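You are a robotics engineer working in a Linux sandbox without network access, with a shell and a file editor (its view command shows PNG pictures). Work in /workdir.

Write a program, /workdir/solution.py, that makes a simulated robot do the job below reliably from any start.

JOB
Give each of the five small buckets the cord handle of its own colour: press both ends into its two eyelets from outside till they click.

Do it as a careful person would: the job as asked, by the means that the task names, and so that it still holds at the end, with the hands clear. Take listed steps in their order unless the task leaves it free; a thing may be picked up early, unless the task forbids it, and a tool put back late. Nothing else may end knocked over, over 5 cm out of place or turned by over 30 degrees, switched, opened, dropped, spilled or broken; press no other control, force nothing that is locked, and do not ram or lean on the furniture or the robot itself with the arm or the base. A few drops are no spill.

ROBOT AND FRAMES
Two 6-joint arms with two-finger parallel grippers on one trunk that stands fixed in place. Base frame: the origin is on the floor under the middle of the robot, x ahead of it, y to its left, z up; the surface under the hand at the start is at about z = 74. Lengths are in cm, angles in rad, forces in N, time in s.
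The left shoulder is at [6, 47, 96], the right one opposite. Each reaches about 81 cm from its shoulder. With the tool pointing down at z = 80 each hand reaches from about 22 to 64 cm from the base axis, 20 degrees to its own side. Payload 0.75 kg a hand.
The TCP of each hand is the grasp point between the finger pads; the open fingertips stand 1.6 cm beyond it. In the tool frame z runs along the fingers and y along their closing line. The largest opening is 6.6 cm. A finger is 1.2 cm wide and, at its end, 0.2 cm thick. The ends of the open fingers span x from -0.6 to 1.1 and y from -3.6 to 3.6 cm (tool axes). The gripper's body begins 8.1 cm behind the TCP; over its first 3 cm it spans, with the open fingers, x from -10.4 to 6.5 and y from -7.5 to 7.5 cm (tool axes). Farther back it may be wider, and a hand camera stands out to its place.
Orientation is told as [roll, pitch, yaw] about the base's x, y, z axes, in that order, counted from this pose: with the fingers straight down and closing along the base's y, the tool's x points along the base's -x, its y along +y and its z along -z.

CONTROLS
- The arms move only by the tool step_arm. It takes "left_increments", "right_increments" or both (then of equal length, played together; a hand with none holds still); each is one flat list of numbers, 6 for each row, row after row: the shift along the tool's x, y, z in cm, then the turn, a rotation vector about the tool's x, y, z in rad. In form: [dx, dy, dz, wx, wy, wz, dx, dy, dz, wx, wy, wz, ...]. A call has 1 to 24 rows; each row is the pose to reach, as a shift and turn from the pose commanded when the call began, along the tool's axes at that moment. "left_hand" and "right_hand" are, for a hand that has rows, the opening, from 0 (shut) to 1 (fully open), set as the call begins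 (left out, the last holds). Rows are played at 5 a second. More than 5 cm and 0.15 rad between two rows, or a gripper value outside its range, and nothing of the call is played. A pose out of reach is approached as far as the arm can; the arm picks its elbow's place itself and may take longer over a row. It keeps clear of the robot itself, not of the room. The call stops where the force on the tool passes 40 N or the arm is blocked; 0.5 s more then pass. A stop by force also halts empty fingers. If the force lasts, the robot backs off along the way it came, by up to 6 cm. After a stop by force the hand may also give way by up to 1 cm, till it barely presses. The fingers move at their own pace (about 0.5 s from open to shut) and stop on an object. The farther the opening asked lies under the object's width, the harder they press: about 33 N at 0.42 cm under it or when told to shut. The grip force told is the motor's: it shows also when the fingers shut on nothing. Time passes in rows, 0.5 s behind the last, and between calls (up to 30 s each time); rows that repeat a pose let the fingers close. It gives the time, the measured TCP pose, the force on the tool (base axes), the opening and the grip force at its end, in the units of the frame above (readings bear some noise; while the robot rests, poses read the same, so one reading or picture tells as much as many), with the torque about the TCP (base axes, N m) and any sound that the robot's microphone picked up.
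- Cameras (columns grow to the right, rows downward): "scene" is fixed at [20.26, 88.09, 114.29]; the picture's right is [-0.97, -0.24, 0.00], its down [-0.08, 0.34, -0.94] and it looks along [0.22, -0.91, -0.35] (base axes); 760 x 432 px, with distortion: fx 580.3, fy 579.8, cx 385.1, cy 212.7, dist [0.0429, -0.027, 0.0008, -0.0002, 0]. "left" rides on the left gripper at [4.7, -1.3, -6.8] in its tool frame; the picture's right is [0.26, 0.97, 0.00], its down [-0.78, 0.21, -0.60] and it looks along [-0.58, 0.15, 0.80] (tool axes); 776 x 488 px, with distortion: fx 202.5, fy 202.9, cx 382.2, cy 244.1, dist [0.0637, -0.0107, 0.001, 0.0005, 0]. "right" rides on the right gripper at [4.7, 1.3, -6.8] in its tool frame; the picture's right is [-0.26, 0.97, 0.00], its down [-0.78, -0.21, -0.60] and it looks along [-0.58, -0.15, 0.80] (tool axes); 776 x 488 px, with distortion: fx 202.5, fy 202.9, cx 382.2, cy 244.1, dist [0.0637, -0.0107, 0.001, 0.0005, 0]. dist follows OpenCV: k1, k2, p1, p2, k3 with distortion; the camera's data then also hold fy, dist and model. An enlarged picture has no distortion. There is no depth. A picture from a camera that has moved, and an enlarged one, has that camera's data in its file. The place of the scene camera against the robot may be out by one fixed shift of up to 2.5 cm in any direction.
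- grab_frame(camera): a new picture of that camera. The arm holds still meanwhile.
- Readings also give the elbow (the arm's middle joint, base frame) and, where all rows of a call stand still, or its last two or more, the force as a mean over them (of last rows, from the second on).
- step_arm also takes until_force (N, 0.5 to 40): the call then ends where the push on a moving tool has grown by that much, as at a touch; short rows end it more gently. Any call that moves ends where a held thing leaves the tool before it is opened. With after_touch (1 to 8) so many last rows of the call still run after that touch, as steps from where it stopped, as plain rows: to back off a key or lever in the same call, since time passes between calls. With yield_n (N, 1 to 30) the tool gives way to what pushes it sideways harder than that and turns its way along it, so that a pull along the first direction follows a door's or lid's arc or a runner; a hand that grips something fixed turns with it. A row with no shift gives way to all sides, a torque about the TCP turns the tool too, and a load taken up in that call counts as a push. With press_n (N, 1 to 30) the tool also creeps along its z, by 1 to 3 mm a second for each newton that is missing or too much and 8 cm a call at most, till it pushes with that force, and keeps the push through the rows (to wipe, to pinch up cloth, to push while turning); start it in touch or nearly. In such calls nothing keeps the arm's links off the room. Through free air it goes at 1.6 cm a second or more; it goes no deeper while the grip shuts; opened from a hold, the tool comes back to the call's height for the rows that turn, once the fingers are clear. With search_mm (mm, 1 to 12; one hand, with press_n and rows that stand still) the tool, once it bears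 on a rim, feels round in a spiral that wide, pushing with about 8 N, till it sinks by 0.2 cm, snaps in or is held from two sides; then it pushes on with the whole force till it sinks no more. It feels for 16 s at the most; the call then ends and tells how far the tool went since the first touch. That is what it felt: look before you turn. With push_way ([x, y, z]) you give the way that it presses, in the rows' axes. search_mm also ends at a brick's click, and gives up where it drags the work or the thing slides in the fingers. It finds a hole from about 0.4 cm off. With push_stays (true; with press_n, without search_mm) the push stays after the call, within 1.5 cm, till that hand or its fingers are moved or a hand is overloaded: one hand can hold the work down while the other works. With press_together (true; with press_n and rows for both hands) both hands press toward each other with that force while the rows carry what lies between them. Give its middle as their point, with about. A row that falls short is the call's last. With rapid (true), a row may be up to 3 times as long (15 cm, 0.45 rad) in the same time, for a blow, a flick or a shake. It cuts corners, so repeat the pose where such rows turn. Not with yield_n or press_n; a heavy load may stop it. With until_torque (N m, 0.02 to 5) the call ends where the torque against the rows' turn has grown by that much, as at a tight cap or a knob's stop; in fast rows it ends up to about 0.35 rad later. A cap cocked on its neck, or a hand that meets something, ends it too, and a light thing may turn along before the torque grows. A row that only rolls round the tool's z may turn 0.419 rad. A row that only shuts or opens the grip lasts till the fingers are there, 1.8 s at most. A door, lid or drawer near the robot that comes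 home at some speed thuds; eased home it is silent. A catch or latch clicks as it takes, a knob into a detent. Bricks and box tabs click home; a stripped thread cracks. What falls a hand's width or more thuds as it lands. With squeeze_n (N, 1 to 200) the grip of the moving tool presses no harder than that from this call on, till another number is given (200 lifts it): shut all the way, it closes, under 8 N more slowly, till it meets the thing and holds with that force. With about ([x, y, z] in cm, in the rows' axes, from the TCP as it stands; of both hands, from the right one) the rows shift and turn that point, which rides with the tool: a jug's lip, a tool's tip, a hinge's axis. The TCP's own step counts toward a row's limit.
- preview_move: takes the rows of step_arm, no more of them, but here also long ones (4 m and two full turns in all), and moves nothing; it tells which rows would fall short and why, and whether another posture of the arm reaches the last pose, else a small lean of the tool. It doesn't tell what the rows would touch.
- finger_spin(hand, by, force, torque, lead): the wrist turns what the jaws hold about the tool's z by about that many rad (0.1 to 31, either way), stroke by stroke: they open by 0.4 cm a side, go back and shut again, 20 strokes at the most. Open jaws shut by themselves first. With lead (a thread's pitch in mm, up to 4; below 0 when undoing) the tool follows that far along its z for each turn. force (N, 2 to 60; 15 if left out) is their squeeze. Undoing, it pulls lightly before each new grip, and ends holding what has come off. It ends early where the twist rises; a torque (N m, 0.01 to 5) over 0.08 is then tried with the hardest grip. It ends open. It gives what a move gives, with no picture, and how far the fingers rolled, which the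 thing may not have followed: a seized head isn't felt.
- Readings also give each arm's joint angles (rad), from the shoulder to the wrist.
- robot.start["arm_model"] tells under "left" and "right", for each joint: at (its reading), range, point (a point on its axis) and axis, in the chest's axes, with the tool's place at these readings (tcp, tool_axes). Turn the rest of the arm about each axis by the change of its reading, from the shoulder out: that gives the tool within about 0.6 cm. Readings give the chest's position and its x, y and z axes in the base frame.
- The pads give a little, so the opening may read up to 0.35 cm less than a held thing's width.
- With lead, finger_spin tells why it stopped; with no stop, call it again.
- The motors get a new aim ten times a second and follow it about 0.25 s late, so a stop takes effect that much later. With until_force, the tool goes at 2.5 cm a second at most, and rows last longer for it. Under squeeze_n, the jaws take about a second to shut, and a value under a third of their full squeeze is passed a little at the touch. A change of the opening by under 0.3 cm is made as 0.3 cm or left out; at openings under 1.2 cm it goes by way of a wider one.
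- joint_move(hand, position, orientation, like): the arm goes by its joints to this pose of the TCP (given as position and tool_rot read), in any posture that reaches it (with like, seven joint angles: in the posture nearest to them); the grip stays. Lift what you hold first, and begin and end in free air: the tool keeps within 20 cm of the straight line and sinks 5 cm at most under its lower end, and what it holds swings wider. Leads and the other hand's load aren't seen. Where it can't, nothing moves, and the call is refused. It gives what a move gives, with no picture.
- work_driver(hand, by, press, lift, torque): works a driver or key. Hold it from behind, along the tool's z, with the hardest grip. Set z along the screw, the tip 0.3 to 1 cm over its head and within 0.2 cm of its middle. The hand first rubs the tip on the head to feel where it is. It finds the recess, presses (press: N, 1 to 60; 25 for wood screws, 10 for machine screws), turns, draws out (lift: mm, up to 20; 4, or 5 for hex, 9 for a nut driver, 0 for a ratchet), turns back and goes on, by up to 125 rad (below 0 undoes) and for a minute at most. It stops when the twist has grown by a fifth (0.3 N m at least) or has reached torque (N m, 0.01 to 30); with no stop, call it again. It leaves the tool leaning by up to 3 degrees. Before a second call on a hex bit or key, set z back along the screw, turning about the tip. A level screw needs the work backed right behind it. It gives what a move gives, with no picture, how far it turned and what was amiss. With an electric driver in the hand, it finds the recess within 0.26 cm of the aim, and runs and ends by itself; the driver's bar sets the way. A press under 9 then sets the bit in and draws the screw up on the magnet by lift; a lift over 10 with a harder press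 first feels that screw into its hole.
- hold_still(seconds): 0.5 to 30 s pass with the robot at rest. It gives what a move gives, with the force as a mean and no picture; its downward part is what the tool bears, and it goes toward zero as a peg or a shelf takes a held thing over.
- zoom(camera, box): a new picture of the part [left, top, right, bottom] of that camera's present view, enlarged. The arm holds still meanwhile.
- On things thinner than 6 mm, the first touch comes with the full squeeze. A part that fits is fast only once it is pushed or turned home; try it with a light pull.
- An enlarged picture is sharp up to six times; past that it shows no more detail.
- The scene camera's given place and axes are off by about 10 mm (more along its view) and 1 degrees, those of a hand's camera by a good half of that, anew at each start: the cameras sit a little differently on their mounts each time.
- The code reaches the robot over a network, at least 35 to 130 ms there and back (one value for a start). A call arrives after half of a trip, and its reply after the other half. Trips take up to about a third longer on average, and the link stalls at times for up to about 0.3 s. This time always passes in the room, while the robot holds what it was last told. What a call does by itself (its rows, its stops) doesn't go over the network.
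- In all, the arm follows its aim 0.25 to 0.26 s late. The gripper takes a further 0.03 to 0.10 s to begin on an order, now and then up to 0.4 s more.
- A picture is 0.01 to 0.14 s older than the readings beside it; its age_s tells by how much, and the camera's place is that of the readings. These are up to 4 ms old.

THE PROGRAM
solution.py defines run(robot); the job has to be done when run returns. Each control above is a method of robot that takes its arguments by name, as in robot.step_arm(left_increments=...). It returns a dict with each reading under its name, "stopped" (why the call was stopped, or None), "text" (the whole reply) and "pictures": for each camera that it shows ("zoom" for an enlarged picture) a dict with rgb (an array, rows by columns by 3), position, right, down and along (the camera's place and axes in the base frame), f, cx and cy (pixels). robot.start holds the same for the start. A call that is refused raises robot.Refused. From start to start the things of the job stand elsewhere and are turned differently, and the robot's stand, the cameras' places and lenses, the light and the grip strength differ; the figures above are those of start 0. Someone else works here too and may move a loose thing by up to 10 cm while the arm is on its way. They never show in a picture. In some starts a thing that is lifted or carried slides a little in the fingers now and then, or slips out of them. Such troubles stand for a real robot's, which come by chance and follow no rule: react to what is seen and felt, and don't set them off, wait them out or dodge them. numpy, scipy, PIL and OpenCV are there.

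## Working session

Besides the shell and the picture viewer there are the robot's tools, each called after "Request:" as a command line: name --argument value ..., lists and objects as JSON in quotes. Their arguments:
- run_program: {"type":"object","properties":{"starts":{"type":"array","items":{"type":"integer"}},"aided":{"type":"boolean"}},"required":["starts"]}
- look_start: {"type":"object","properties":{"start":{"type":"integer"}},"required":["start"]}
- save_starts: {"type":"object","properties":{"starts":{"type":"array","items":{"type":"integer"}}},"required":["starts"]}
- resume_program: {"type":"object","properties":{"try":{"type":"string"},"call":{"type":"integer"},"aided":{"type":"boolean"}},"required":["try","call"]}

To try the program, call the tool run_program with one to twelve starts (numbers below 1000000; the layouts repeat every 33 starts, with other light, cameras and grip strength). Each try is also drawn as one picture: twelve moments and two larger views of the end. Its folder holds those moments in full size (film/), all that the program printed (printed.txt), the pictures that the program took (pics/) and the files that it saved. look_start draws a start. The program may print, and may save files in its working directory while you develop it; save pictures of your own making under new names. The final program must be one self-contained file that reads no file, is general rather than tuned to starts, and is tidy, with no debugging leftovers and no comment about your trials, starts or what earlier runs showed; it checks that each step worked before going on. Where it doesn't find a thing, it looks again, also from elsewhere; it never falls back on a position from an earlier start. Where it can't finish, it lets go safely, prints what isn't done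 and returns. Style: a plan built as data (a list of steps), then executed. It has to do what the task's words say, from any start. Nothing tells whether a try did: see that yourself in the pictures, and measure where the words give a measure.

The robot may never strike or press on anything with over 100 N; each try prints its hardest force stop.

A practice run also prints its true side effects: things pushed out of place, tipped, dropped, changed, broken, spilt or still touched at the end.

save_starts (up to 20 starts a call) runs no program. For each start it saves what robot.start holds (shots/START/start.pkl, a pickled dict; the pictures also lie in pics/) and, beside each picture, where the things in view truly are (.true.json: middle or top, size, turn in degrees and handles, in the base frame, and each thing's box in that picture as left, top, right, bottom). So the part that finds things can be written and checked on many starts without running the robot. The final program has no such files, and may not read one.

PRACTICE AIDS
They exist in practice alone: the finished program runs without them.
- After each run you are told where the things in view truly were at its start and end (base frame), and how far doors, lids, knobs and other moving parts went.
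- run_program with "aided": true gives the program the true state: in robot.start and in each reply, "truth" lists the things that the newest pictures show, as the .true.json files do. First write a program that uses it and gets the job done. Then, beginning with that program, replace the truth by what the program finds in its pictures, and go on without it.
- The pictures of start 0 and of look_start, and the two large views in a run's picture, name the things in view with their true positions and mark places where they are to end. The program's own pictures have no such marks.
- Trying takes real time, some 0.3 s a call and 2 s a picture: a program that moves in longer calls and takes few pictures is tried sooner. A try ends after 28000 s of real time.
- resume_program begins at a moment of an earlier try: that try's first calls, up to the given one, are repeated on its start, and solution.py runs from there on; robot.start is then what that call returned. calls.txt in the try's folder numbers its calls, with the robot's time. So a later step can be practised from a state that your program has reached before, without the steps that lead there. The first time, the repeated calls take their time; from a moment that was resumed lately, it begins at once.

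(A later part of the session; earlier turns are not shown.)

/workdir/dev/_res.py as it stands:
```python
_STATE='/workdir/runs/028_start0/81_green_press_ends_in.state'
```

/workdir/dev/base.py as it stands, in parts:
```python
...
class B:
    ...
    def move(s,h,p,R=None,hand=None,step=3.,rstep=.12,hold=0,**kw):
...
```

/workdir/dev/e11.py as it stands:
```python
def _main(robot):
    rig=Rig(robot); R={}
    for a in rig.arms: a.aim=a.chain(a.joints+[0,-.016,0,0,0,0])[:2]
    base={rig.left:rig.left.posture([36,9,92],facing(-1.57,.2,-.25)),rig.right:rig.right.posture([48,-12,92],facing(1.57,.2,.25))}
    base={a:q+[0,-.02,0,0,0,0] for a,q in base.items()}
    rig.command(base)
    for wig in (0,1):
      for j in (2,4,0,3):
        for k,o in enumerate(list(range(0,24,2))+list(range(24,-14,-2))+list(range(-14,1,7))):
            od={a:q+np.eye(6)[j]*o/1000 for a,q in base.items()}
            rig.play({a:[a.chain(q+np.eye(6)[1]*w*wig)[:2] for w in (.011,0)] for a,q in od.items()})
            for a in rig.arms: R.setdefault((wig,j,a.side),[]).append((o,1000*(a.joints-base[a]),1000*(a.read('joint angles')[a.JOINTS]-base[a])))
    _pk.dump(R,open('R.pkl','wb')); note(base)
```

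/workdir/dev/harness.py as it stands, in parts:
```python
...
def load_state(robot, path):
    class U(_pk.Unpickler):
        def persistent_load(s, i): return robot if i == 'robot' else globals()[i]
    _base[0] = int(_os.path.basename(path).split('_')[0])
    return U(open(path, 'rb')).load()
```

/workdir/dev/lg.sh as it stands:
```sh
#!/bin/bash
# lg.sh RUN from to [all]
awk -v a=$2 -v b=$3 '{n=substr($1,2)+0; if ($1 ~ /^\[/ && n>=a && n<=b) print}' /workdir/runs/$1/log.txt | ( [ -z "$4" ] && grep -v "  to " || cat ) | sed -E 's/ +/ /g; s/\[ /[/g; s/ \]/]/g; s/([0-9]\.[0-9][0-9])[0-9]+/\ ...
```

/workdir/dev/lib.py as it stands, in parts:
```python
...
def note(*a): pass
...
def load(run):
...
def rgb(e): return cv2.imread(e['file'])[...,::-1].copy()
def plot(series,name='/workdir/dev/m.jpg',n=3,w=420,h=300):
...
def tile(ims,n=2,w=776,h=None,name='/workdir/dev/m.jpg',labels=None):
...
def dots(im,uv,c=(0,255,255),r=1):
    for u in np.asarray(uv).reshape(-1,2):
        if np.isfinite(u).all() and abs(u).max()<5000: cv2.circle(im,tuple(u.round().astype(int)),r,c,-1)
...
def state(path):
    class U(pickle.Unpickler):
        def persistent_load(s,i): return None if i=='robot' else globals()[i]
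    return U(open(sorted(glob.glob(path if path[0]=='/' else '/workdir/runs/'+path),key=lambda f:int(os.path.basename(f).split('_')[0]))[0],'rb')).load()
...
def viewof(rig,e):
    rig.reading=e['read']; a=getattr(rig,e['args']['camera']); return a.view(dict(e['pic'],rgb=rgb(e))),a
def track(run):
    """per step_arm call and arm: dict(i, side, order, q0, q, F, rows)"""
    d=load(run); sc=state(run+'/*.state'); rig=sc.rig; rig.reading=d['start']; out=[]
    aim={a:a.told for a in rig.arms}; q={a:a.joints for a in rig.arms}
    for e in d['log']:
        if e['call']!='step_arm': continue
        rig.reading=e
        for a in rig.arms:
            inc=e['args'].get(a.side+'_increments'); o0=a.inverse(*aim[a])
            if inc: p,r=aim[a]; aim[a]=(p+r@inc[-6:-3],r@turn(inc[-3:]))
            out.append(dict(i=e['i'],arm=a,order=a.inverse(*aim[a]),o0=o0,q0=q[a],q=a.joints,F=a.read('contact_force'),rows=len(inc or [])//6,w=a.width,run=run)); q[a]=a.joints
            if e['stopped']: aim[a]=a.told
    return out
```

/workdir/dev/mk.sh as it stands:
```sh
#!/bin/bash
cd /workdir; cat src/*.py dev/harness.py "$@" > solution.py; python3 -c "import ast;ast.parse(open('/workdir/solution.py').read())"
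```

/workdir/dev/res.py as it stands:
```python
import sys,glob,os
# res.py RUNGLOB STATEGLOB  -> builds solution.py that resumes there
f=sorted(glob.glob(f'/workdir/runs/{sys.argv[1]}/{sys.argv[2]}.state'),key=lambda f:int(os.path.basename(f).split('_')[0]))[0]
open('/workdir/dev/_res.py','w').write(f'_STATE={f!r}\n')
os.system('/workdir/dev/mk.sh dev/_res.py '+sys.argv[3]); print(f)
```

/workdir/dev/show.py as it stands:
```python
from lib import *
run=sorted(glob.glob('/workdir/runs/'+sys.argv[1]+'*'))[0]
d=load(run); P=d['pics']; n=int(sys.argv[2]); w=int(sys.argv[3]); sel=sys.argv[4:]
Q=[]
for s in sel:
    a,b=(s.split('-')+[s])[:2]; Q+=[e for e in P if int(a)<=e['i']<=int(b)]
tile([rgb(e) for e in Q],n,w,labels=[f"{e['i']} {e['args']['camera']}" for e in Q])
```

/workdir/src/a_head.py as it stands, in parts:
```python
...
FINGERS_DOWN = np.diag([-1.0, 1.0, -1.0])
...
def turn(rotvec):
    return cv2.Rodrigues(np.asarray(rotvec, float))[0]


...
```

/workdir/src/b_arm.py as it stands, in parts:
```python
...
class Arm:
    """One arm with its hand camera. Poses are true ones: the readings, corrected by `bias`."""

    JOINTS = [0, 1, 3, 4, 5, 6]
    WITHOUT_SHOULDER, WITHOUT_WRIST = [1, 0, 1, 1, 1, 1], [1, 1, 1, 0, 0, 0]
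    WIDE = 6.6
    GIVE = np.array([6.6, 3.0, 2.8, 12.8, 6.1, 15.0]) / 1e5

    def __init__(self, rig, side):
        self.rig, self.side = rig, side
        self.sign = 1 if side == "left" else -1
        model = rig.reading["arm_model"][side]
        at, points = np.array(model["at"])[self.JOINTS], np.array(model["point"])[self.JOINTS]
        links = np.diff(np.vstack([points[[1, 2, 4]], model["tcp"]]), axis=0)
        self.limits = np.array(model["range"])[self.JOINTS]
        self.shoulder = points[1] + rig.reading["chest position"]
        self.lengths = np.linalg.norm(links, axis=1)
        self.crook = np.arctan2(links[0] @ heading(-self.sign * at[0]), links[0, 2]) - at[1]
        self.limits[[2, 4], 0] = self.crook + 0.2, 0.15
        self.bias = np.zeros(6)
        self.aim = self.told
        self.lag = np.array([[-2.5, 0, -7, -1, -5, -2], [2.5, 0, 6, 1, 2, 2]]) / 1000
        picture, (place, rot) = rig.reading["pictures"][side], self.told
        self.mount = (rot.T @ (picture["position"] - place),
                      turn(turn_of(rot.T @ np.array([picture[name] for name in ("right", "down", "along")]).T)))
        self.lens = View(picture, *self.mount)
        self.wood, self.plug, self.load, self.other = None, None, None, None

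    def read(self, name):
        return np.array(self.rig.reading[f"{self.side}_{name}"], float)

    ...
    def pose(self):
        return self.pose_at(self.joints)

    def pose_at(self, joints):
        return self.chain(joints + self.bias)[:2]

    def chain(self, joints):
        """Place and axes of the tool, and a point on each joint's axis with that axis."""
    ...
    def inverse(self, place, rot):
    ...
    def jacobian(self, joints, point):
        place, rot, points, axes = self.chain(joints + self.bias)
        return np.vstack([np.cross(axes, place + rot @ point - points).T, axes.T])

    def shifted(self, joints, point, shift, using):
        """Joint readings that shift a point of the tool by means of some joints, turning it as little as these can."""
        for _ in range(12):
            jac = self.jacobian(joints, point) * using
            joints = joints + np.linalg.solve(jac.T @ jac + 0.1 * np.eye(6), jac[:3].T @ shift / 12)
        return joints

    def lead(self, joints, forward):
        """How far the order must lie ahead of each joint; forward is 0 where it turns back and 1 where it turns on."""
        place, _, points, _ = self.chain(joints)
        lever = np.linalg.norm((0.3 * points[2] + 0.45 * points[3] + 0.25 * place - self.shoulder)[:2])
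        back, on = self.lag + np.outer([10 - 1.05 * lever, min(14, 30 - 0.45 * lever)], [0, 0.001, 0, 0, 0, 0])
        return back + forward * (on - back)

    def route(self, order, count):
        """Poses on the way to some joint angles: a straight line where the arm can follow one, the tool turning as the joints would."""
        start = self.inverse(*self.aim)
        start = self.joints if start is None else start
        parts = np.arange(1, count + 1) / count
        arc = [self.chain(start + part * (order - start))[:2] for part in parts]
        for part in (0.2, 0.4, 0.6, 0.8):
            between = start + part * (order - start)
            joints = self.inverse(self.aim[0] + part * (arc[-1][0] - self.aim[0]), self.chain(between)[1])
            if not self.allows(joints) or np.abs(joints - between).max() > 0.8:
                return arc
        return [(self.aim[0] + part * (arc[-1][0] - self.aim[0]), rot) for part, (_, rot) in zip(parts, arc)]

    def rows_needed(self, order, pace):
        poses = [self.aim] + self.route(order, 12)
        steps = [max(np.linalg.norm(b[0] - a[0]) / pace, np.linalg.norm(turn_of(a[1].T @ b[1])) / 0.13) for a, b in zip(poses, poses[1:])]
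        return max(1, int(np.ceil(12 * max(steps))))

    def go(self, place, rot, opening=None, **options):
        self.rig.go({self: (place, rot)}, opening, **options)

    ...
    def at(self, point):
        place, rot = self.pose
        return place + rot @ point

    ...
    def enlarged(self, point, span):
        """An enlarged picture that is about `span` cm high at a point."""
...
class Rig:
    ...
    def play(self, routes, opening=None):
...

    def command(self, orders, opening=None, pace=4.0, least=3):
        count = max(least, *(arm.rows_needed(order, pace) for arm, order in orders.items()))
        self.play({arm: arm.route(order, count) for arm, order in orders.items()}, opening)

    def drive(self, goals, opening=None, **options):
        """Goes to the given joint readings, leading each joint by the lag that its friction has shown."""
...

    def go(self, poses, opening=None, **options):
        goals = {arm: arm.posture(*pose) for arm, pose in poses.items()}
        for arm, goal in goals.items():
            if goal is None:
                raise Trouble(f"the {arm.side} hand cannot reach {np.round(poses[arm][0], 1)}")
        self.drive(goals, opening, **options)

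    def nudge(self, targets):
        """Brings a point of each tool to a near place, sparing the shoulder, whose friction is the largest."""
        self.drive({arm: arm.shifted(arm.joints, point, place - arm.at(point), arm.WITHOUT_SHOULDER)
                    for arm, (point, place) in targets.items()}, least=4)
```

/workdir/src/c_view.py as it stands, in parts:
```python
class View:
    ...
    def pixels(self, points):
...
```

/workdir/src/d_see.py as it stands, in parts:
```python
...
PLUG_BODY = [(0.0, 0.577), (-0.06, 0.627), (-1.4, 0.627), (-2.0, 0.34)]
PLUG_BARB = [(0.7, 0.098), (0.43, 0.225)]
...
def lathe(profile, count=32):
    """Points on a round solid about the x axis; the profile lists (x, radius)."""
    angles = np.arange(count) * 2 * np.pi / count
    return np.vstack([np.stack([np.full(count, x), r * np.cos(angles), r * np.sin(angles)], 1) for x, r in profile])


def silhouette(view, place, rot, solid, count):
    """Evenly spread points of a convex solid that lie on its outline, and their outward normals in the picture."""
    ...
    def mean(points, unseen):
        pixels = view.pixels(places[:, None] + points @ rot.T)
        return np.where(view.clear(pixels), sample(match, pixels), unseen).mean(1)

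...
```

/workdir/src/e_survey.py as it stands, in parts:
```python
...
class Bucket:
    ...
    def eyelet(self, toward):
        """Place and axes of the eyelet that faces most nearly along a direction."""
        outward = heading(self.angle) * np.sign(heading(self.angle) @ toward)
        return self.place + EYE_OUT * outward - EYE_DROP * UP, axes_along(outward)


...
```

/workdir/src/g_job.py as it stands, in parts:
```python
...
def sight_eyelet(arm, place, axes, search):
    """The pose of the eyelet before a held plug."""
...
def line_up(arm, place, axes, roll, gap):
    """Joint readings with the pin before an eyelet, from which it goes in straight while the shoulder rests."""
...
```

Request:
run_program --starts '[0]'

```text
start 0: the program ran to its end; ended at 293 s after 273 calls; force stops 0; side effects: none; picture: runs/031_start0/film.png
truly, at the start (base frame, cm): cord handle middle [31.6, -5.0, 74.3]; cord end middle [29.0, -13.3, 74.6], turned -2.0 degrees; cord end middle [33.6, -13.5, 74.6], turned 178.0 degrees; cord handle middle [32.6, -22.9, 74.3]; cord end middle [27.8, -30.1, 74.6], turned -16.0 degrees; cord end middle [32.3, -31.6, 74.6], turned 160.0 degrees; cord handle middle [31.4, 12.8, 74.3]; cord end middle [30.3, 21.5, 74.6], turned -6.0 degrees; cord end middle [35.0, 20.8, 74.6], turned 169.0 degrees; cord handle middle [30.3, 25.8, 74.3]; cord end middle [27.6, 34.1, 74.6], turned 4.0 degrees; cord end middle [32.4, 34.3, 74.6], turned 179.0 degrees; cord handle middle [36.1, -9.4, 74.3]; cord end middle [31.4, -2.0, 74.6], turned 18.0 degrees; cord end middle [36.1, -0.6, 74.6], turned -166.0 degrees; small bucket middle [51.1, 17.9, 79.4], turned -99.0 degrees
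truly, at the end (base frame, cm): cord handle middle [31.6, -5.0, 74.3]; cord end middle [29.0, -13.3, 74.6], turned -2.0 degrees; cord end middle [33.6, -13.5, 74.6], turned 178.0 degrees; cord handle middle [32.6, -22.9, 74.3]; cord end middle [27.8, -30.1, 74.6], turned -16.0 degrees; cord end middle [32.3, -31.6, 74.6], turned 160.0 degrees; cord handle middle [31.4, 12.8, 74.3]; cord end middle [30.3, 21.5, 74.6], turned -6.0 degrees; cord end middle [35.0, 20.8, 74.6], turned 169.0 degrees; cord handle middle [30.3, 25.8, 74.3]; cord end middle [27.6, 34.1, 74.6], turned 4.0 degrees; cord end middle [32.4, 34.3, 74.6], turned 179.0 degrees; cord handle middle [36.1, -9.4, 74.3]; cord end middle [31.4, -2.0, 74.6], turned 18.0 degrees; cord end middle [36.1, -0.6, 74.6], turned -166.0 degrees; small bucket middle [55.2, -15.9, 79.4], turned -89.0 degrees
```

```bash
cd /workdir/dev && cat > t21.py <<'E'
from lib import *
R=pickle.load(open(sorted(glob.glob('/workdir/runs/*/R.pkl'))[-1],'rb'))
S=[]
for wig in (0,1):
  for j in (2,4,0,3):
    S.append((f'w{wig} j{j}',[([r[0] for r in R[wig,j,s]],[r[k][j] for r in R[wig,j,s]]) for s in ('left','right') for k in (2,)]+[([r[0] for r in R[wig,j,'left']],[r[2][1]-20 for r in R[wig,j,'left']])]))
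plot(S,n=4,w=420,h=380)
E
python3 t21.py
```

```text
(no output)
```

View /workdir/dev/m.jpg

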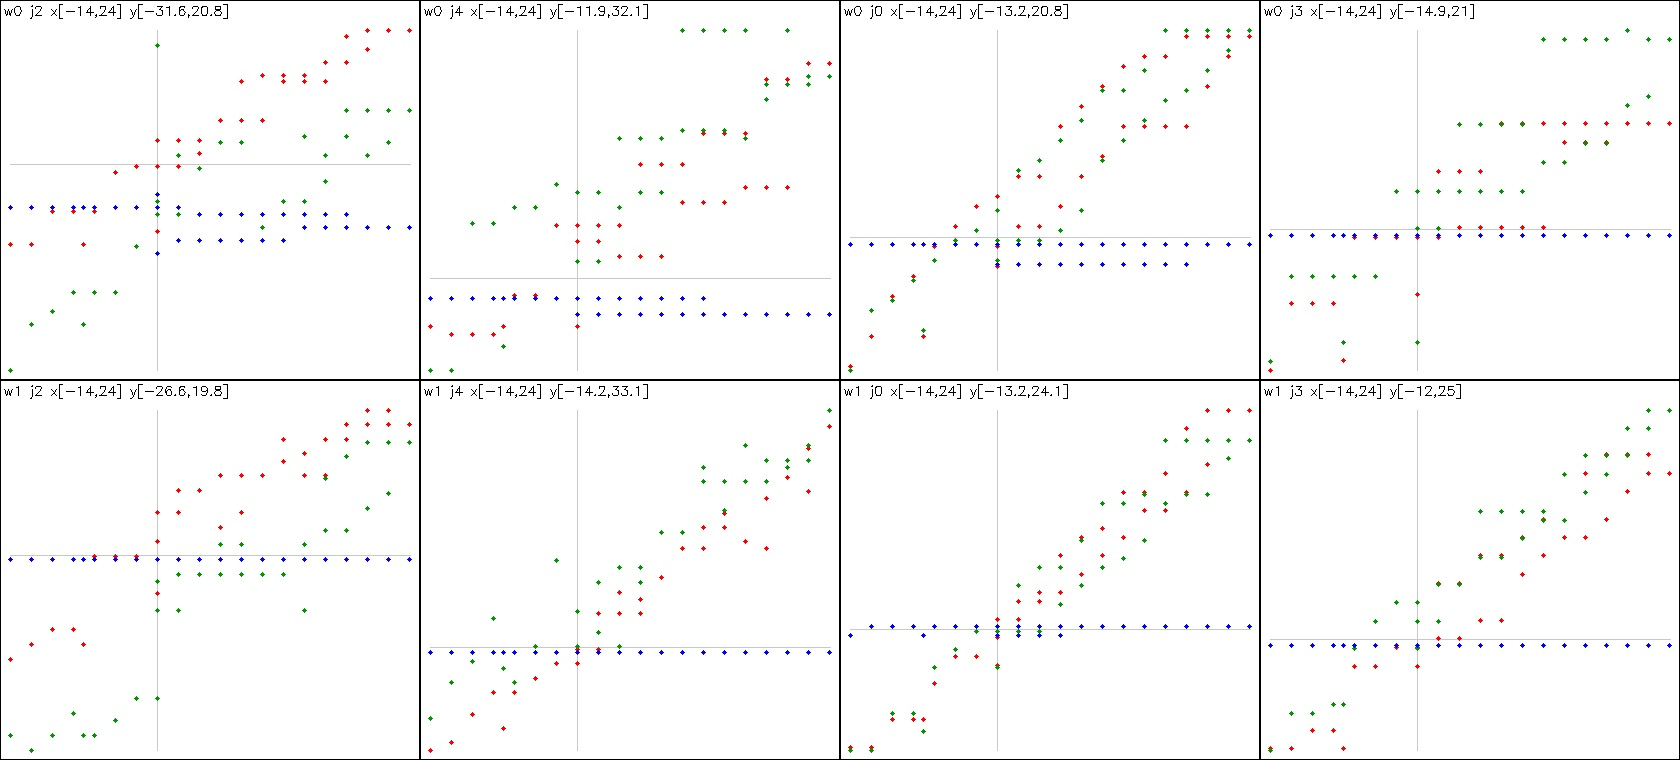

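```bash
cd /workdir && sed -i 's/a.chain(q+np.eye(6)\[1\]\*w\*wig)\[:2\] for w in (.011,0)/a.chain(q+np.eye(6)[5]*w*(.015,.04)[wig])[:2] for w in (1,-1,1,-1,0)/' dev/e11.py && dev/mk.sh dev/e11.py
```

```text
(no output)
```

Request:
resume_program --try "031_start0" --call 0

```text
refused: call: 1 to 273 in that try
```

Request:
run_program --starts '[0]'

```text
start 0: the program ran to its end; ended at 457 s after 273 calls; force stops 0; side effects: none; picture: runs/032_start0/film.png
truly, at the start (base frame, cm): cord handle middle [31.6, -5.0, 74.3]; cord end middle [29.0, -13.3, 74.6], turned -2.0 degrees; cord end middle [33.6, -13.5, 74.6], turned 178.0 degrees; cord handle middle [32.6, -22.9, 74.3]; cord end middle [27.8, -30.1, 74.6], turned -16.0 degrees; cord end middle [32.3, -31.6, 74.6], turned 160.0 degrees; cord handle middle [31.4, 12.8, 74.3]; cord end middle [30.3, 21.5, 74.6], turned -6.0 degrees; cord end middle [35.0, 20.8, 74.6], turned 169.0 degrees; cord handle middle [30.3, 25.8, 74.3]; cord end middle [27.6, 34.1, 74.6], turned 4.0 degrees; cord end middle [32.4, 34.3, 74.6], turned 179.0 degrees; cord handle middle [36.1, -9.4, 74.3]; cord end middle [31.4, -2.0, 74.6], turned 18.0 degrees; cord end middle [36.1, -0.6, 74.6], turned -166.0 degrees; small bucket middle [51.1, 17.9, 79.4], turned -99.0 degrees
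truly, at the end (base frame, cm): cord handle middle [31.6, -5.0, 74.3]; cord end middle [29.0, -13.3, 74.6], turned -2.0 degrees; cord end middle [33.6, -13.5, 74.6], turned 178.0 degrees; cord handle middle [32.6, -22.9, 74.3]; cord end middle [27.8, -30.1, 74.6], turned -16.0 degrees; cord end middle [32.3, -31.6, 74.6], turned 160.0 degrees; cord handle middle [31.4, 12.8, 74.3]; cord end middle [30.3, 21.5, 74.6], turned -6.0 degrees; cord end middle [35.0, 20.8, 74.6], turned 169.0 degrees; cord handle middle [30.3, 25.8, 74.3]; cord end middle [27.6, 34.1, 74.6], turned 4.0 degrees; cord end middle [32.4, 34.3, 74.6], turned 179.0 degrees; cord handle middle [36.1, -9.4, 74.3]; cord end middle [31.4, -2.0, 74.6], turned 18.0 degrees; cord end middle [36.1, -0.6, 74.6], turned -166.0 degrees; small bucket middle [55.2, -15.9, 79.4], turned -89.0 degrees
```

```bash
cd /workdir/dev && python3 t21.py
```

```text
(no output)
```

View /workdir/dev/m.jpg

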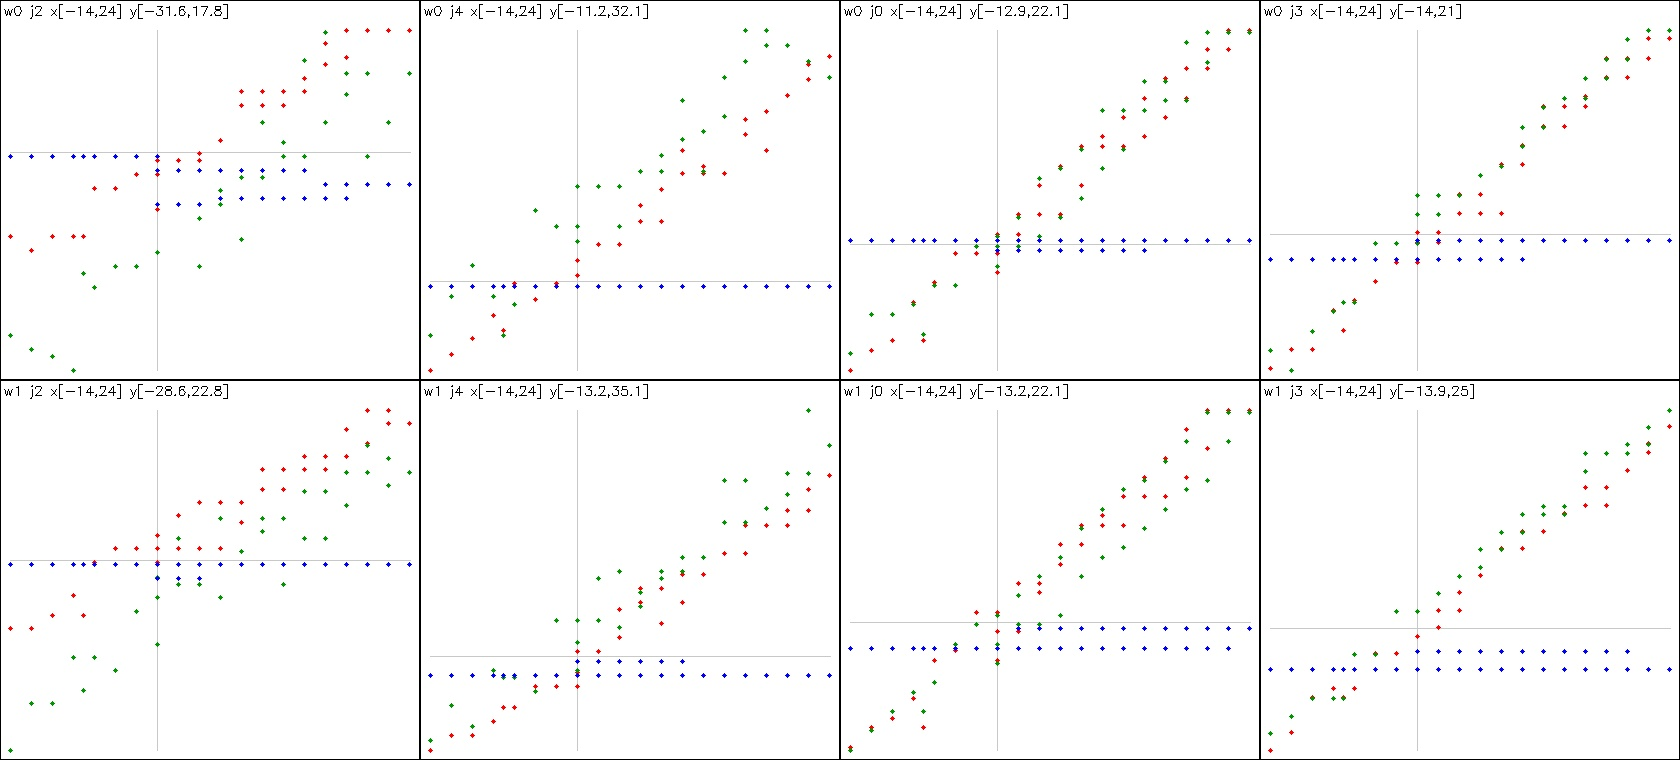

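```bash
cd /workdir/dev && cat > t22.py <<'E'
from lib import *
ims=[];L=[]
for run,ids in (('030_start1',(98,105,103,106)),('030_start17',(204,206,200,207))):
    d=load(run); P={e['i']:e for e in d['pics']}
    sc=state(run+('/*_ready.state' if run=='030_start1' else '/19*_ready.state'))
    for i in ids:
        v,a=viewof(sc.rig,P[i]); im=rgb(P[i]); p,r=a.pose
        for prof in (PLUG_BODY,PLUG_BARB):
            pl,ro=p+r@a.plug.place,r@a.plug.rot
            dots(im,v.pixels(pl+silhouette(v,pl,ro,lathe(prof),24)[0]@ro.T))
        c=v.pixels(pl).astype(int); ims.append(np.clip(im[max(0,c[1]-170):c[1]+150,c[0]-160:c[0]+160]*1.5,0,255)); L.append(i)
tile(ims,4,420,420,labels=L)
E
python3 t22.py
```

```text
(no output)
```

View /workdir/dev/m.jpg

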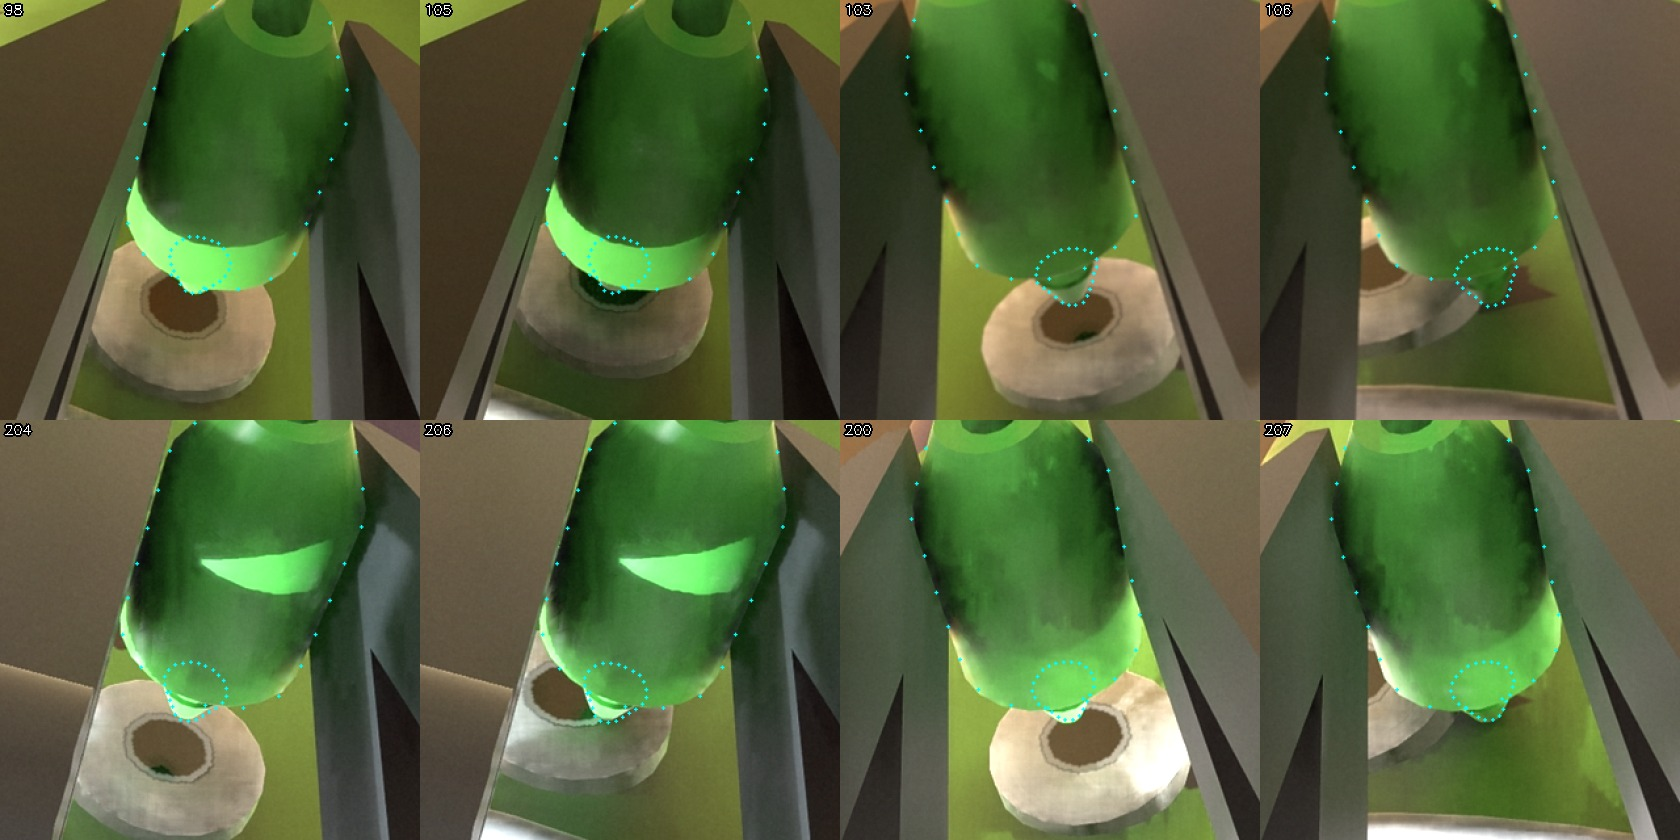

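```bash
cd /workdir/dev && cat > t21.py <<'E'
from lib import *
S=[]
for f,wig in (('031',0),('032',1)):
  R=pickle.load(open(f'/workdir/runs/{f}_start0/R.pkl','rb'))
  for j in (2,4,0):
    S.append((f'{f} j{j}',[([r[0] for r in R[wig,j,s]],[r[1][j] for r in R[wig,j,s]]) for s in ('left','right')]))
  S.append(('shoulder',[(range(272),[r[k][1]-20 for w in (0,1) for j in (2,4,0,3) for r in R[w,j,s]]) for s,k in (('left',1),('right',1),('left',2))]))
plot(S,n=4,w=420,h=330)
E
python3 t21.py
```

```text
(no output)
```

View /workdir/dev/m.jpg

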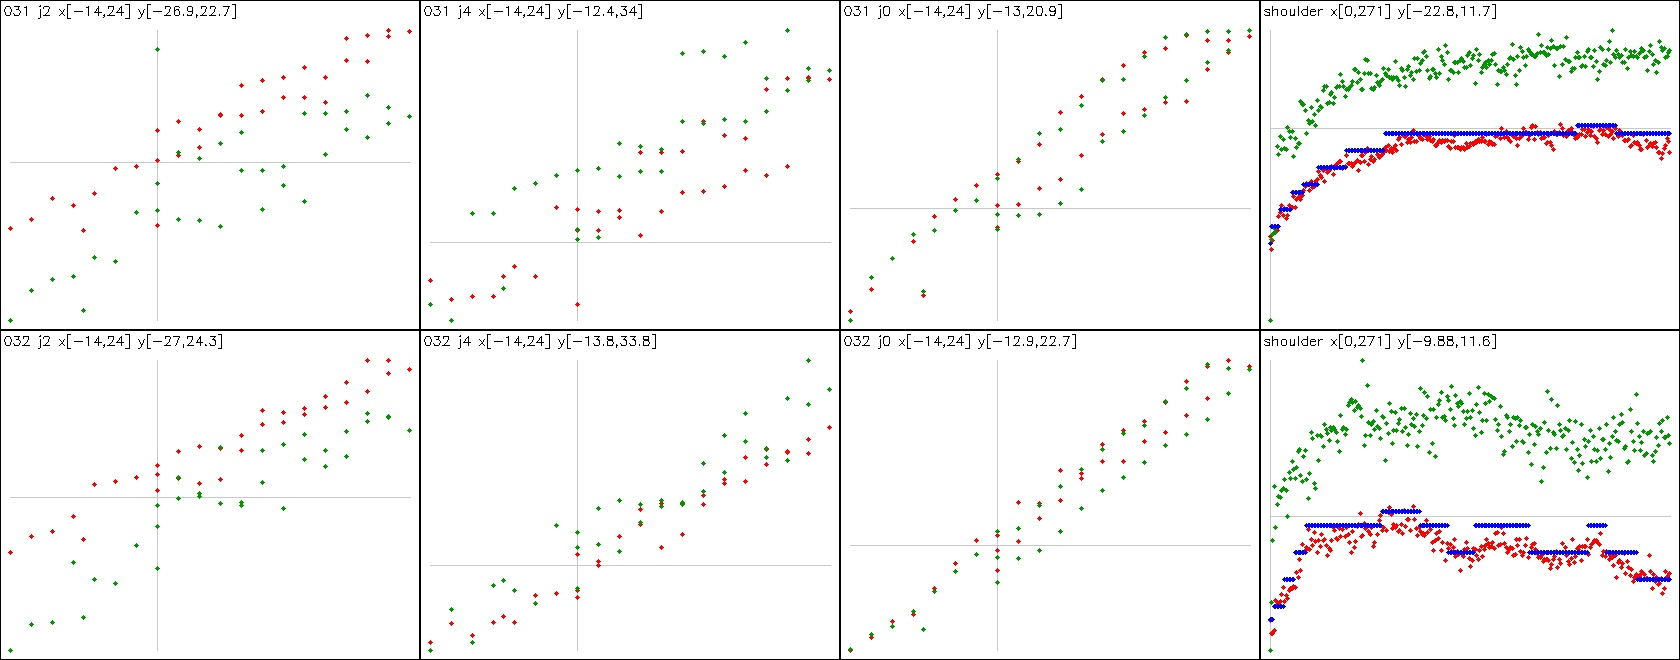

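```bash
cd /workdir/dev && cat > t20.py <<'E'
from lib import *
np.set_printoptions(precision=1,formatter={'float':lambda x:f'{x:6.2f}'})
X=[]
for run in ['030_start0','030_start1','030_start5','030_start17']:
  d=load(run); E={e['i']:e for e in d['log']}; TT=track(run)
  for side in ('left','right'):
    T=[t for t in TT if t['arm'].side==side and t['rows']>3 and t['order'] is not None and np.linalg.norm(t['F'])<9]; a=T[0]['arm']; a.bias*=0
    a.rig.reading=d['start']; p0,r0=a.told; R=FINGERS_DOWN@r0.T
    for t in T: t['g']=a.jacobian(t['q'],np.array([0,0,-12.]))[2]; t['pr']=a.chain(t['order'])[:2]
    def f(x):
        o=[]
        for t in T:
            p,r=t['pr']; q=a.inverse(p0+R@(p-p0)+x[:3]/10,R@r); s=np.tanh((t['q']-t['q0'])/.003)
            o.append((1000*(q-t['q'])-x[3:9]*s-np.r_[0,x[9:13],0]*t['g']-np.r_[0,x[13]*s[1]*t['g'][1],0,0,0,0])*(abs(s)>.9))
        return np.r_[np.ravel(o),x[:3]*.1]
    r=least_squares(f,np.zeros(14),loss='soft_l1',f_scale=2); X.append(r.x)
    print(r.x,'res',np.median(abs(r.fun[:-3].reshape(-1,6)),0)*1.5, 10*(R@(p0-a.shoulder)+a.shoulder-p0))
print(np.mean(X,0))
E
python3 t20.py
```

```text
[ -0.07   0.08   3.93   3.75   9.09   8.25   2.18   3.84   4.21   0.36   0.11   1.68   0.91  -0.25] res [  1.57   2.03   3.21   4.37   3.16   3.87] [ -0.53   0.56   5.29]
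[ -0.12  -1.13   4.93   3.27   1.88   6.29   5.26   5.90   3.27   0.39   0.05  -0.57   0.06  -0.44] res [  2.17   2.68   3.30   4.78   3.17   4.92] [ -0.39  -0.85   4.76]
[ -0.97   0.44   3.72   2.09   0.76   9.11   1.63   4.42   3.04   0.43   0.09   1.10   0.33  -0.44] res [  0.95   2.22   4.29   2.23   2.96   3.08] [ -1.06   0.73   3.31]
[  0.95  -1.25   5.69   2.94   5.01   7.86   0.29   3.38   1.16   0.29   0.17   1.54   1.46  -0.25] res [  1.34   1.72   5.66   4.90   4.11   2.55] [  0.22  -1.59   6.70]
[ -0.68   0.02   6.24   4.14  -0.34   9.05   0.70   4.61   2.12   0.45   0.07   1.08   0.65  -0.39] res [  1.42   1.95   2.13   5.63   2.83   3.41] [ -1.15   0.33   5.85]
[  1.62  -0.73   4.62   2.36  -4.53   7.89   0.44   4.84   2.27   0.27   0.22   1.21   0.23  -0.60] res [  2.95   3.98   2.17   2.11   2.57   2.36] [  0.47  -0.85   6.06]
[  0.41  -0.17   4.09   2.90   0.71   8.09   3.51   3.41   4.29   0.39   0.13   1.22   0.28  -0.39] res [  1.31   1.60   2.58   1.39   3.67   3.28] [ -0.62   0.40   3.58]
[  0.16  -0.38   4.70   2.44   0.51   7.31   1.72   5.29   1.81   0.29   0.09   0.78   1.29  -0.44] res [  1.19   1.75   3.42   3.54   3.78   4.96] [  0.42  -1.29   5.26]
[  0.16  -0.39   4.74   2.99   1.64   7.98   1.97   4.46   2.77   0.36   0.11   1.00   0.65  -0.40]
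```

```bash
cd /workdir && python3 - <<'E'
s=open('src/b_arm.py').read()
s=s.replace('''    GIVE = np.array([6.6, 3.0, 2.8, 12.8, 6.1, 15.0]) / 1e5
''','''    GIVE = np.array([6.6, 3.0, 2.8, 12.8, 6.1, 15.0]) / 1e5
    SAG = np.array([0.0, 3.6, 1.1, 10.0, 6.5, 0.0]) / 1e4
''')
s=s.replace('''        self.aim = self.told
        self.lag = np.array([[-2.5, 0, -7, -1, -5, -2], [2.5, 0, 6, 1, 2, 2]]) / 1000
''','''        self.lag, self.trim = np.zeros((2, 6)), np.zeros(6)
        self.aim = self.chain(self.joints + self.lead(self.joints, 0) * [0, 0.8, 0, 0, 0, 0])[:2]
''')
a=s.index('    def lead(self'); b=s.index('    def route(self')
s=s[:a]+'''    def lead(self, joints, sense):
        """How far the order must lie ahead of each joint, for its load and its friction; sense is the way it turns, -1 to 1."""
        levers = self.jacobian(joints, [0, 0, -12])[2]
        friction = np.array([3, 2 - 0.4 * levers[1], 8, 2, 4.5, 3]) / 1000
        return self.SAG * levers + self.lag[0] + (friction + self.lag[1]) * sense

'''+s[b:]
a=s.index('    def command(self'); b=s.index('    def go(self, poses')
s=s[:a]+'''    def drive(self, goals, opening=None, pace=4.0, least=3):
        """Goes to the given joint readings, leading each joint by the lag that it has shown."""
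        senses = {arm: np.tanh((goal - arm.joints) / 0.003) for arm, goal in goals.items()}
        orders = {arm: goal + arm.lead(goal, senses[arm]) for arm, goal in goals.items()}
        count = max(least, *(arm.rows_needed(order, pace) for arm, order in orders.items()))
        self.play({arm: arm.route(order, count) for arm, order in orders.items()}, opening)
        for arm, goal in goals.items():
            arm.trim = np.zeros(6)
            if np.linalg.norm(arm.read("contact_force")) < 8:
                arm.lag += 0.06 * np.clip(goal - arm.joints, -0.008, 0.008) * [np.abs(senses[arm]), senses[arm]]
            note("  to", arm.side, arm.pose_at(goal)[0].round(1), "err", (arm.pose[0] - arm.pose_at(goal)[0]).round(2), "F", arm.read("contact_force"), "w", arm.width)

'''+s[b:]
a=s.index('    def nudge(self')
s=s[:a]+'''    def ease(self, orders, rows=3):
        """A small move. The wrists roll slightly to and fro meanwhile, which makes the joints follow closely."""
        routes = {}
        for arm, order in orders.items():
            start = arm.inverse(*arm.aim)
            poses = [arm.chain(start + min(1, row / rows) * (order - start))[:2] for row in range(1, rows + 3)]
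            routes[arm] = [(place, rot @ turn([0, 0, 0.03 * (-1) ** row])) for row, (place, rot) in enumerate(poses[:-1])] + poses[-1:]
        self.play(routes)

    def nudge(self, targets, rows=3):
        """Brings a point of each tool to a near place, sparing the shoulder, whose friction is the largest."""
        goals = {arm: arm.shifted(arm.joints, point, place - arm.at(point), arm.WITHOUT_SHOULDER) for arm, (point, place) in targets.items()}
        self.ease({arm: goal + arm.trim + arm.lead(goal, 0.45 * np.tanh((goal - arm.joints) / 0.003)) for arm, goal in goals.items()}, rows)
        for arm, goal in goals.items():
            arm.trim += 0.7 * np.clip(goal - arm.joints, -0.012, 0.012)
            note("  to", arm.side, "nudge err", (arm.at(targets[arm][0]) - targets[arm][1]).round(2), "F", arm.read("contact_force"), "trim", (1000 * arm.trim).round())
'''
open('src/b_arm.py','w').write(s)
s=open('dev/lib.py').read()
s=s.replace("aim={a:a.told for a in rig.arms};","aim={a:a.chain(a.joints+[0,-.012,0,0,0,0])[:2] for a in rig.arms};")
open('dev/lib.py','w').write(s)
E
cat > dev/e12.py <<'E'
def fix_aim(scene,run):
    rig=scene.rig; now=rig.reading; rig.reading=_pk.load(open(run+'/log.pkl','rb'))['start']
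    for a in rig.arms:
        p0,r0=a.told; p1,r1=a.chain(a.joints+[0,-.012,0,0,0,0])[:2]; R=r1@r0.T; a.aim=(p1+R@(a.aim[0]-p0),R@a.aim[1]); a.lag=np.zeros((2,6)); a.trim=np.zeros(6)
    rig.reading=now
def look(arm,place,axes,search):
    try: return sight_eyelet(arm,place,axes,search)
    except Trouble: return place,axes
def _main(robot):
    cv2.setNumThreads(1)
    scene=load_state(robot,_STATE); b=scene.buckets[0]; rig=scene.rig; fix_aim(scene,_os.path.dirname(_STATE))
    eyes = {arm: b.eyelet([0, arm.sign, 0]) for arm in rig.arms}
    for pusher in rig.arms:
        for _ in range(2):
            rig.drive({arm: line_up(arm, *eyes[arm], b.work_roll, 1.3) for arm in rig.arms}, pace=1.0, least=5)
            eyes = {arm: look(arm, *eyes[arm], 1.0) for arm in rig.arms}
        for gap in (1.0,0.8):
            rig.nudge({arm: (arm.plug.tip, place + gap * axes[:, 0]) for arm, (place, axes) in eyes.items()})
            eyes = {arm: look(arm, *eyes[arm], .4) for arm in rig.arms}
        for gap in (.4,.2,.1,0,-.1,-.2,-.3,-.45,-.6,.8):
            note('GAP',gap); place,axes=eyes[pusher]
            rig.nudge({pusher:(pusher.plug.tip,place+gap*axes[:,0])})
            pusher.enlarged(pusher.at(pusher.plug.tip),3); look(pusher.other,*eyes[pusher.other],1.0)
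E
python3 dev/res.py 030_start17 '19*_ready' dev/e12.py
```

```text
/workdir/runs/030_start17/191_ready.state
```

Request:
resume_program --try "030_start17" --call 191

```text
start 17: the program ran to its end; ended at 343 s after 84 calls; force stops 0; side effects: cord green a is still touched; cord green b is still touched; picture: runs/033_start17/film.png
truly, at the start (base frame, cm): cord handle middle [39.5, -10.1, 74.3]; cord end middle [33.9, -16.8, 74.6], turned -21.0 degrees; cord end middle [38.3, -18.7, 74.6], turned 155.0 degrees; cord handle middle [35.8, -34.7, 74.3]; cord end middle [35.9, -43.4, 74.6], turned 18.0 degrees; cord handle middle [42.5, 9.9, 74.3]; cord end middle [39.6, 16.9, 74.6], turned 27.0 degrees; cord end middle [43.9, 19.1, 74.6], turned -158.0 degrees; cord handle middle [35.5, 35.2, 74.3]; cord end middle [29.2, 41.3, 74.6], turned 32.0 degrees; cord end middle [33.4, 43.7, 74.6], turned -152.0 degrees; cord handle middle [25.7, 7.9, 74.1]; cord end middle [28.6, 16.1, 74.6], turned -36.0 degrees; cord end middle [32.5, 13.3, 74.6], turned -36.0 degrees; small bucket middle [44.2, 39.2, 79.4], turned -70.0 degrees; small bucket middle [51.5, 3.0, 79.4], turned -86.0 degrees
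truly, at the end (base frame, cm): cord handle middle [34.1, -1.0, 80.5]; cord end middle [34.9, 7.5, 83.4], turned 7.0 degrees; cord end middle [38.9, -8.6, 83.2], turned 0.0 degrees; cord handle middle [35.8, -34.7, 74.3]; cord end middle [35.9, -43.4, 74.6], turned 18.0 degrees; cord handle middle [42.5, 9.9, 74.3]; cord end middle [39.6, 16.9, 74.6], turned 27.0 degrees; cord end middle [43.9, 19.1, 74.6], turned -158.0 degrees; cord handle middle [35.5, 35.2, 74.3]; cord end middle [29.2, 41.3, 74.6], turned 32.0 degrees; cord end middle [33.4, 43.7, 74.6], turned -152.0 degrees; cord handle middle [43.4, -28.7, 79.2]; cord end middle [36.6, -30.7, 83.2], turned 85.0 degrees; cord end middle [50.0, -31.6, 83.2], turned 89.0 degrees; small bucket middle [36.4, -0.1, 79.4], turned 24.0 degrees; small bucket middle [51.5, 3.0, 79.4], turned -86.0 degrees
```

```bash
cd /workdir && dev/lg.sh 033_start17 195 235 1 | sed 's/ F .*trim/ trim/; s/ F .*//' | grep -v GAP; cd dev; python3 show.py 033 8 215 205-233
```

```text
[195] to left [35.1 8.6 83.9] err [0.13 -0.15 -0.16]
[195] to right [37.2 -9.3 84.3] err [0.01 0.08 0.04]
[196] eyelet left [35.34 5.41 83.12] [-0.16 0.98 -0.00] 37 rel [-1.15 0.08 0.17]
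[197] eyelet right [36.93 -5.90 83.09] [0.14 -0.98 -0.01] 44 rel [-1.22 0.00 -0.04]
[198] to left nudge err [0.06 -0.06 0.24] trim [1. 2. 1. -2. -1. -1.]
[198] to right nudge err [0.09 0.06 0.1] trim [0. 0. 2. 2. 1. 0.]
[199] eyelet left [35.34 5.45 83.14] [-0.15 0.98 -0.01] 34 rel [-0.88 0.03 -0.21]
[200] eyelet right [36.94 -5.84 83.05] [0.14 -0.98 -0.00] 38 rel [-1.00 -0.08 -0.12]
[201] to left nudge err [0.12 -0.16 0.14] trim [-1. 2. 6. 1. -1. -5.]
[201] to right nudge err [0. 0.08 0.09] trim [-1. 1. 3. 2. 0. -1.]
[202] eyelet left [35.34 5.46 83.2] [-0.15 0.98 -0.02] 30 rel [-0.61 0.09 -0.08]
[203] eyelet right [36.93 -5.83 83.08] [0.14 -0.98 -0.00] 35 rel [-0.74 -0.01 -0.06]
[204] to left nudge err [-0.07 -0.03 0.04] trim [-1. 2. 7. 0. -3. -7.]
[206] eyelet right [36.93 -5.85 83.09] [0.14 -0.98 -0.01] 35 rel [-0.72 0.00 -0.04]
[207] to left nudge err [0.08 0.05 -0.] trim [-1. 3. 6. 1. -1. -7.]
[209] eyelet right [36.92 -5.9 83.11] [0.14 -0.98 -0.01] 37 rel [-0.69 0.01 -0.00]
[210] to left nudge err [0.11 0.02 0.02] trim [1. 2. 7. -1. -2. -4.]
[212] eyelet right [36.92 -5.92 83.09] [0.15 -0.98 -0.01] 37 rel [-0.68 0.02 0.00]
[213] to left nudge err [-0.09 0.11 -0.01] trim [2. 2. 7. -0. -7. -6.]
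[215] eyelet right [36.93 -5.90 83.08] [0.14 -0.98 -0.01] 37 rel [-0.70 0.04 -0.01]
[216] to left nudge err [0.01 -0.09 -0.01] trim [0. 2. 8. 1. -5. -11.]
[218] eyelet right [37.14 -5.61 83.06] [0.31 -0.94 -0.01] 42 rel [-0.89 0.46 -0.03]
[219] to left nudge err [-0.03 -0.04 -0.01] trim [0. 1. 8. -0. -5. -5.]
[221] eyelet right [37.16 -5.66 83.06] [0.31 -0.95 -0.01] 41 rel [-0.84 0.46 -0.02]
[222] to left nudge err [0.05 -0.01 0.] trim [0. 2. 6. -1. -1. -4.]
[224] eyelet right [37.16 -5.70 83.06] [0.30 -0.95 -0.01] 39 rel [-0.79 0.45 -0.03]
[225] to left nudge err [0.01 0.08 -0.01] trim [1. 2. 6. -0. -3. -6.]
[227] eyelet right [37.17 -5.77 83.05] [0.29 -0.95 -0.01] 35 rel [-0.71 0.44 -0.05]
[228] to left nudge err [-0.06 -0.03 -0.05] trim [0. 1. 6. 0. -3. -10.]
[230] eyelet right [37.20 -5.99 83.06] [0.28 -0.95 -0.02] 29 rel [-0.50 0.40 -0.04]
[231] to left nudge err [-0. -0.02 0.01] trim [0. 1. 7. 0. -3. -7.]
[233] eyelet right [37.20 -6.00 83.08] [0.29 -0.95 -0.02] 27 rel [-0.49 0.40 -0.04]
[234] to left [35.1 8.6 83.9] err [0.05 -0.11 -0.12]
[234] to right [37.2 -9.2 84.3] err [-0. 0.13 0.19]
[235] eyelet left [35.87 5.24 84.14] [-0.15 0.98 -0.02] 3 rel [-1.51 -0.45 1.05]
```

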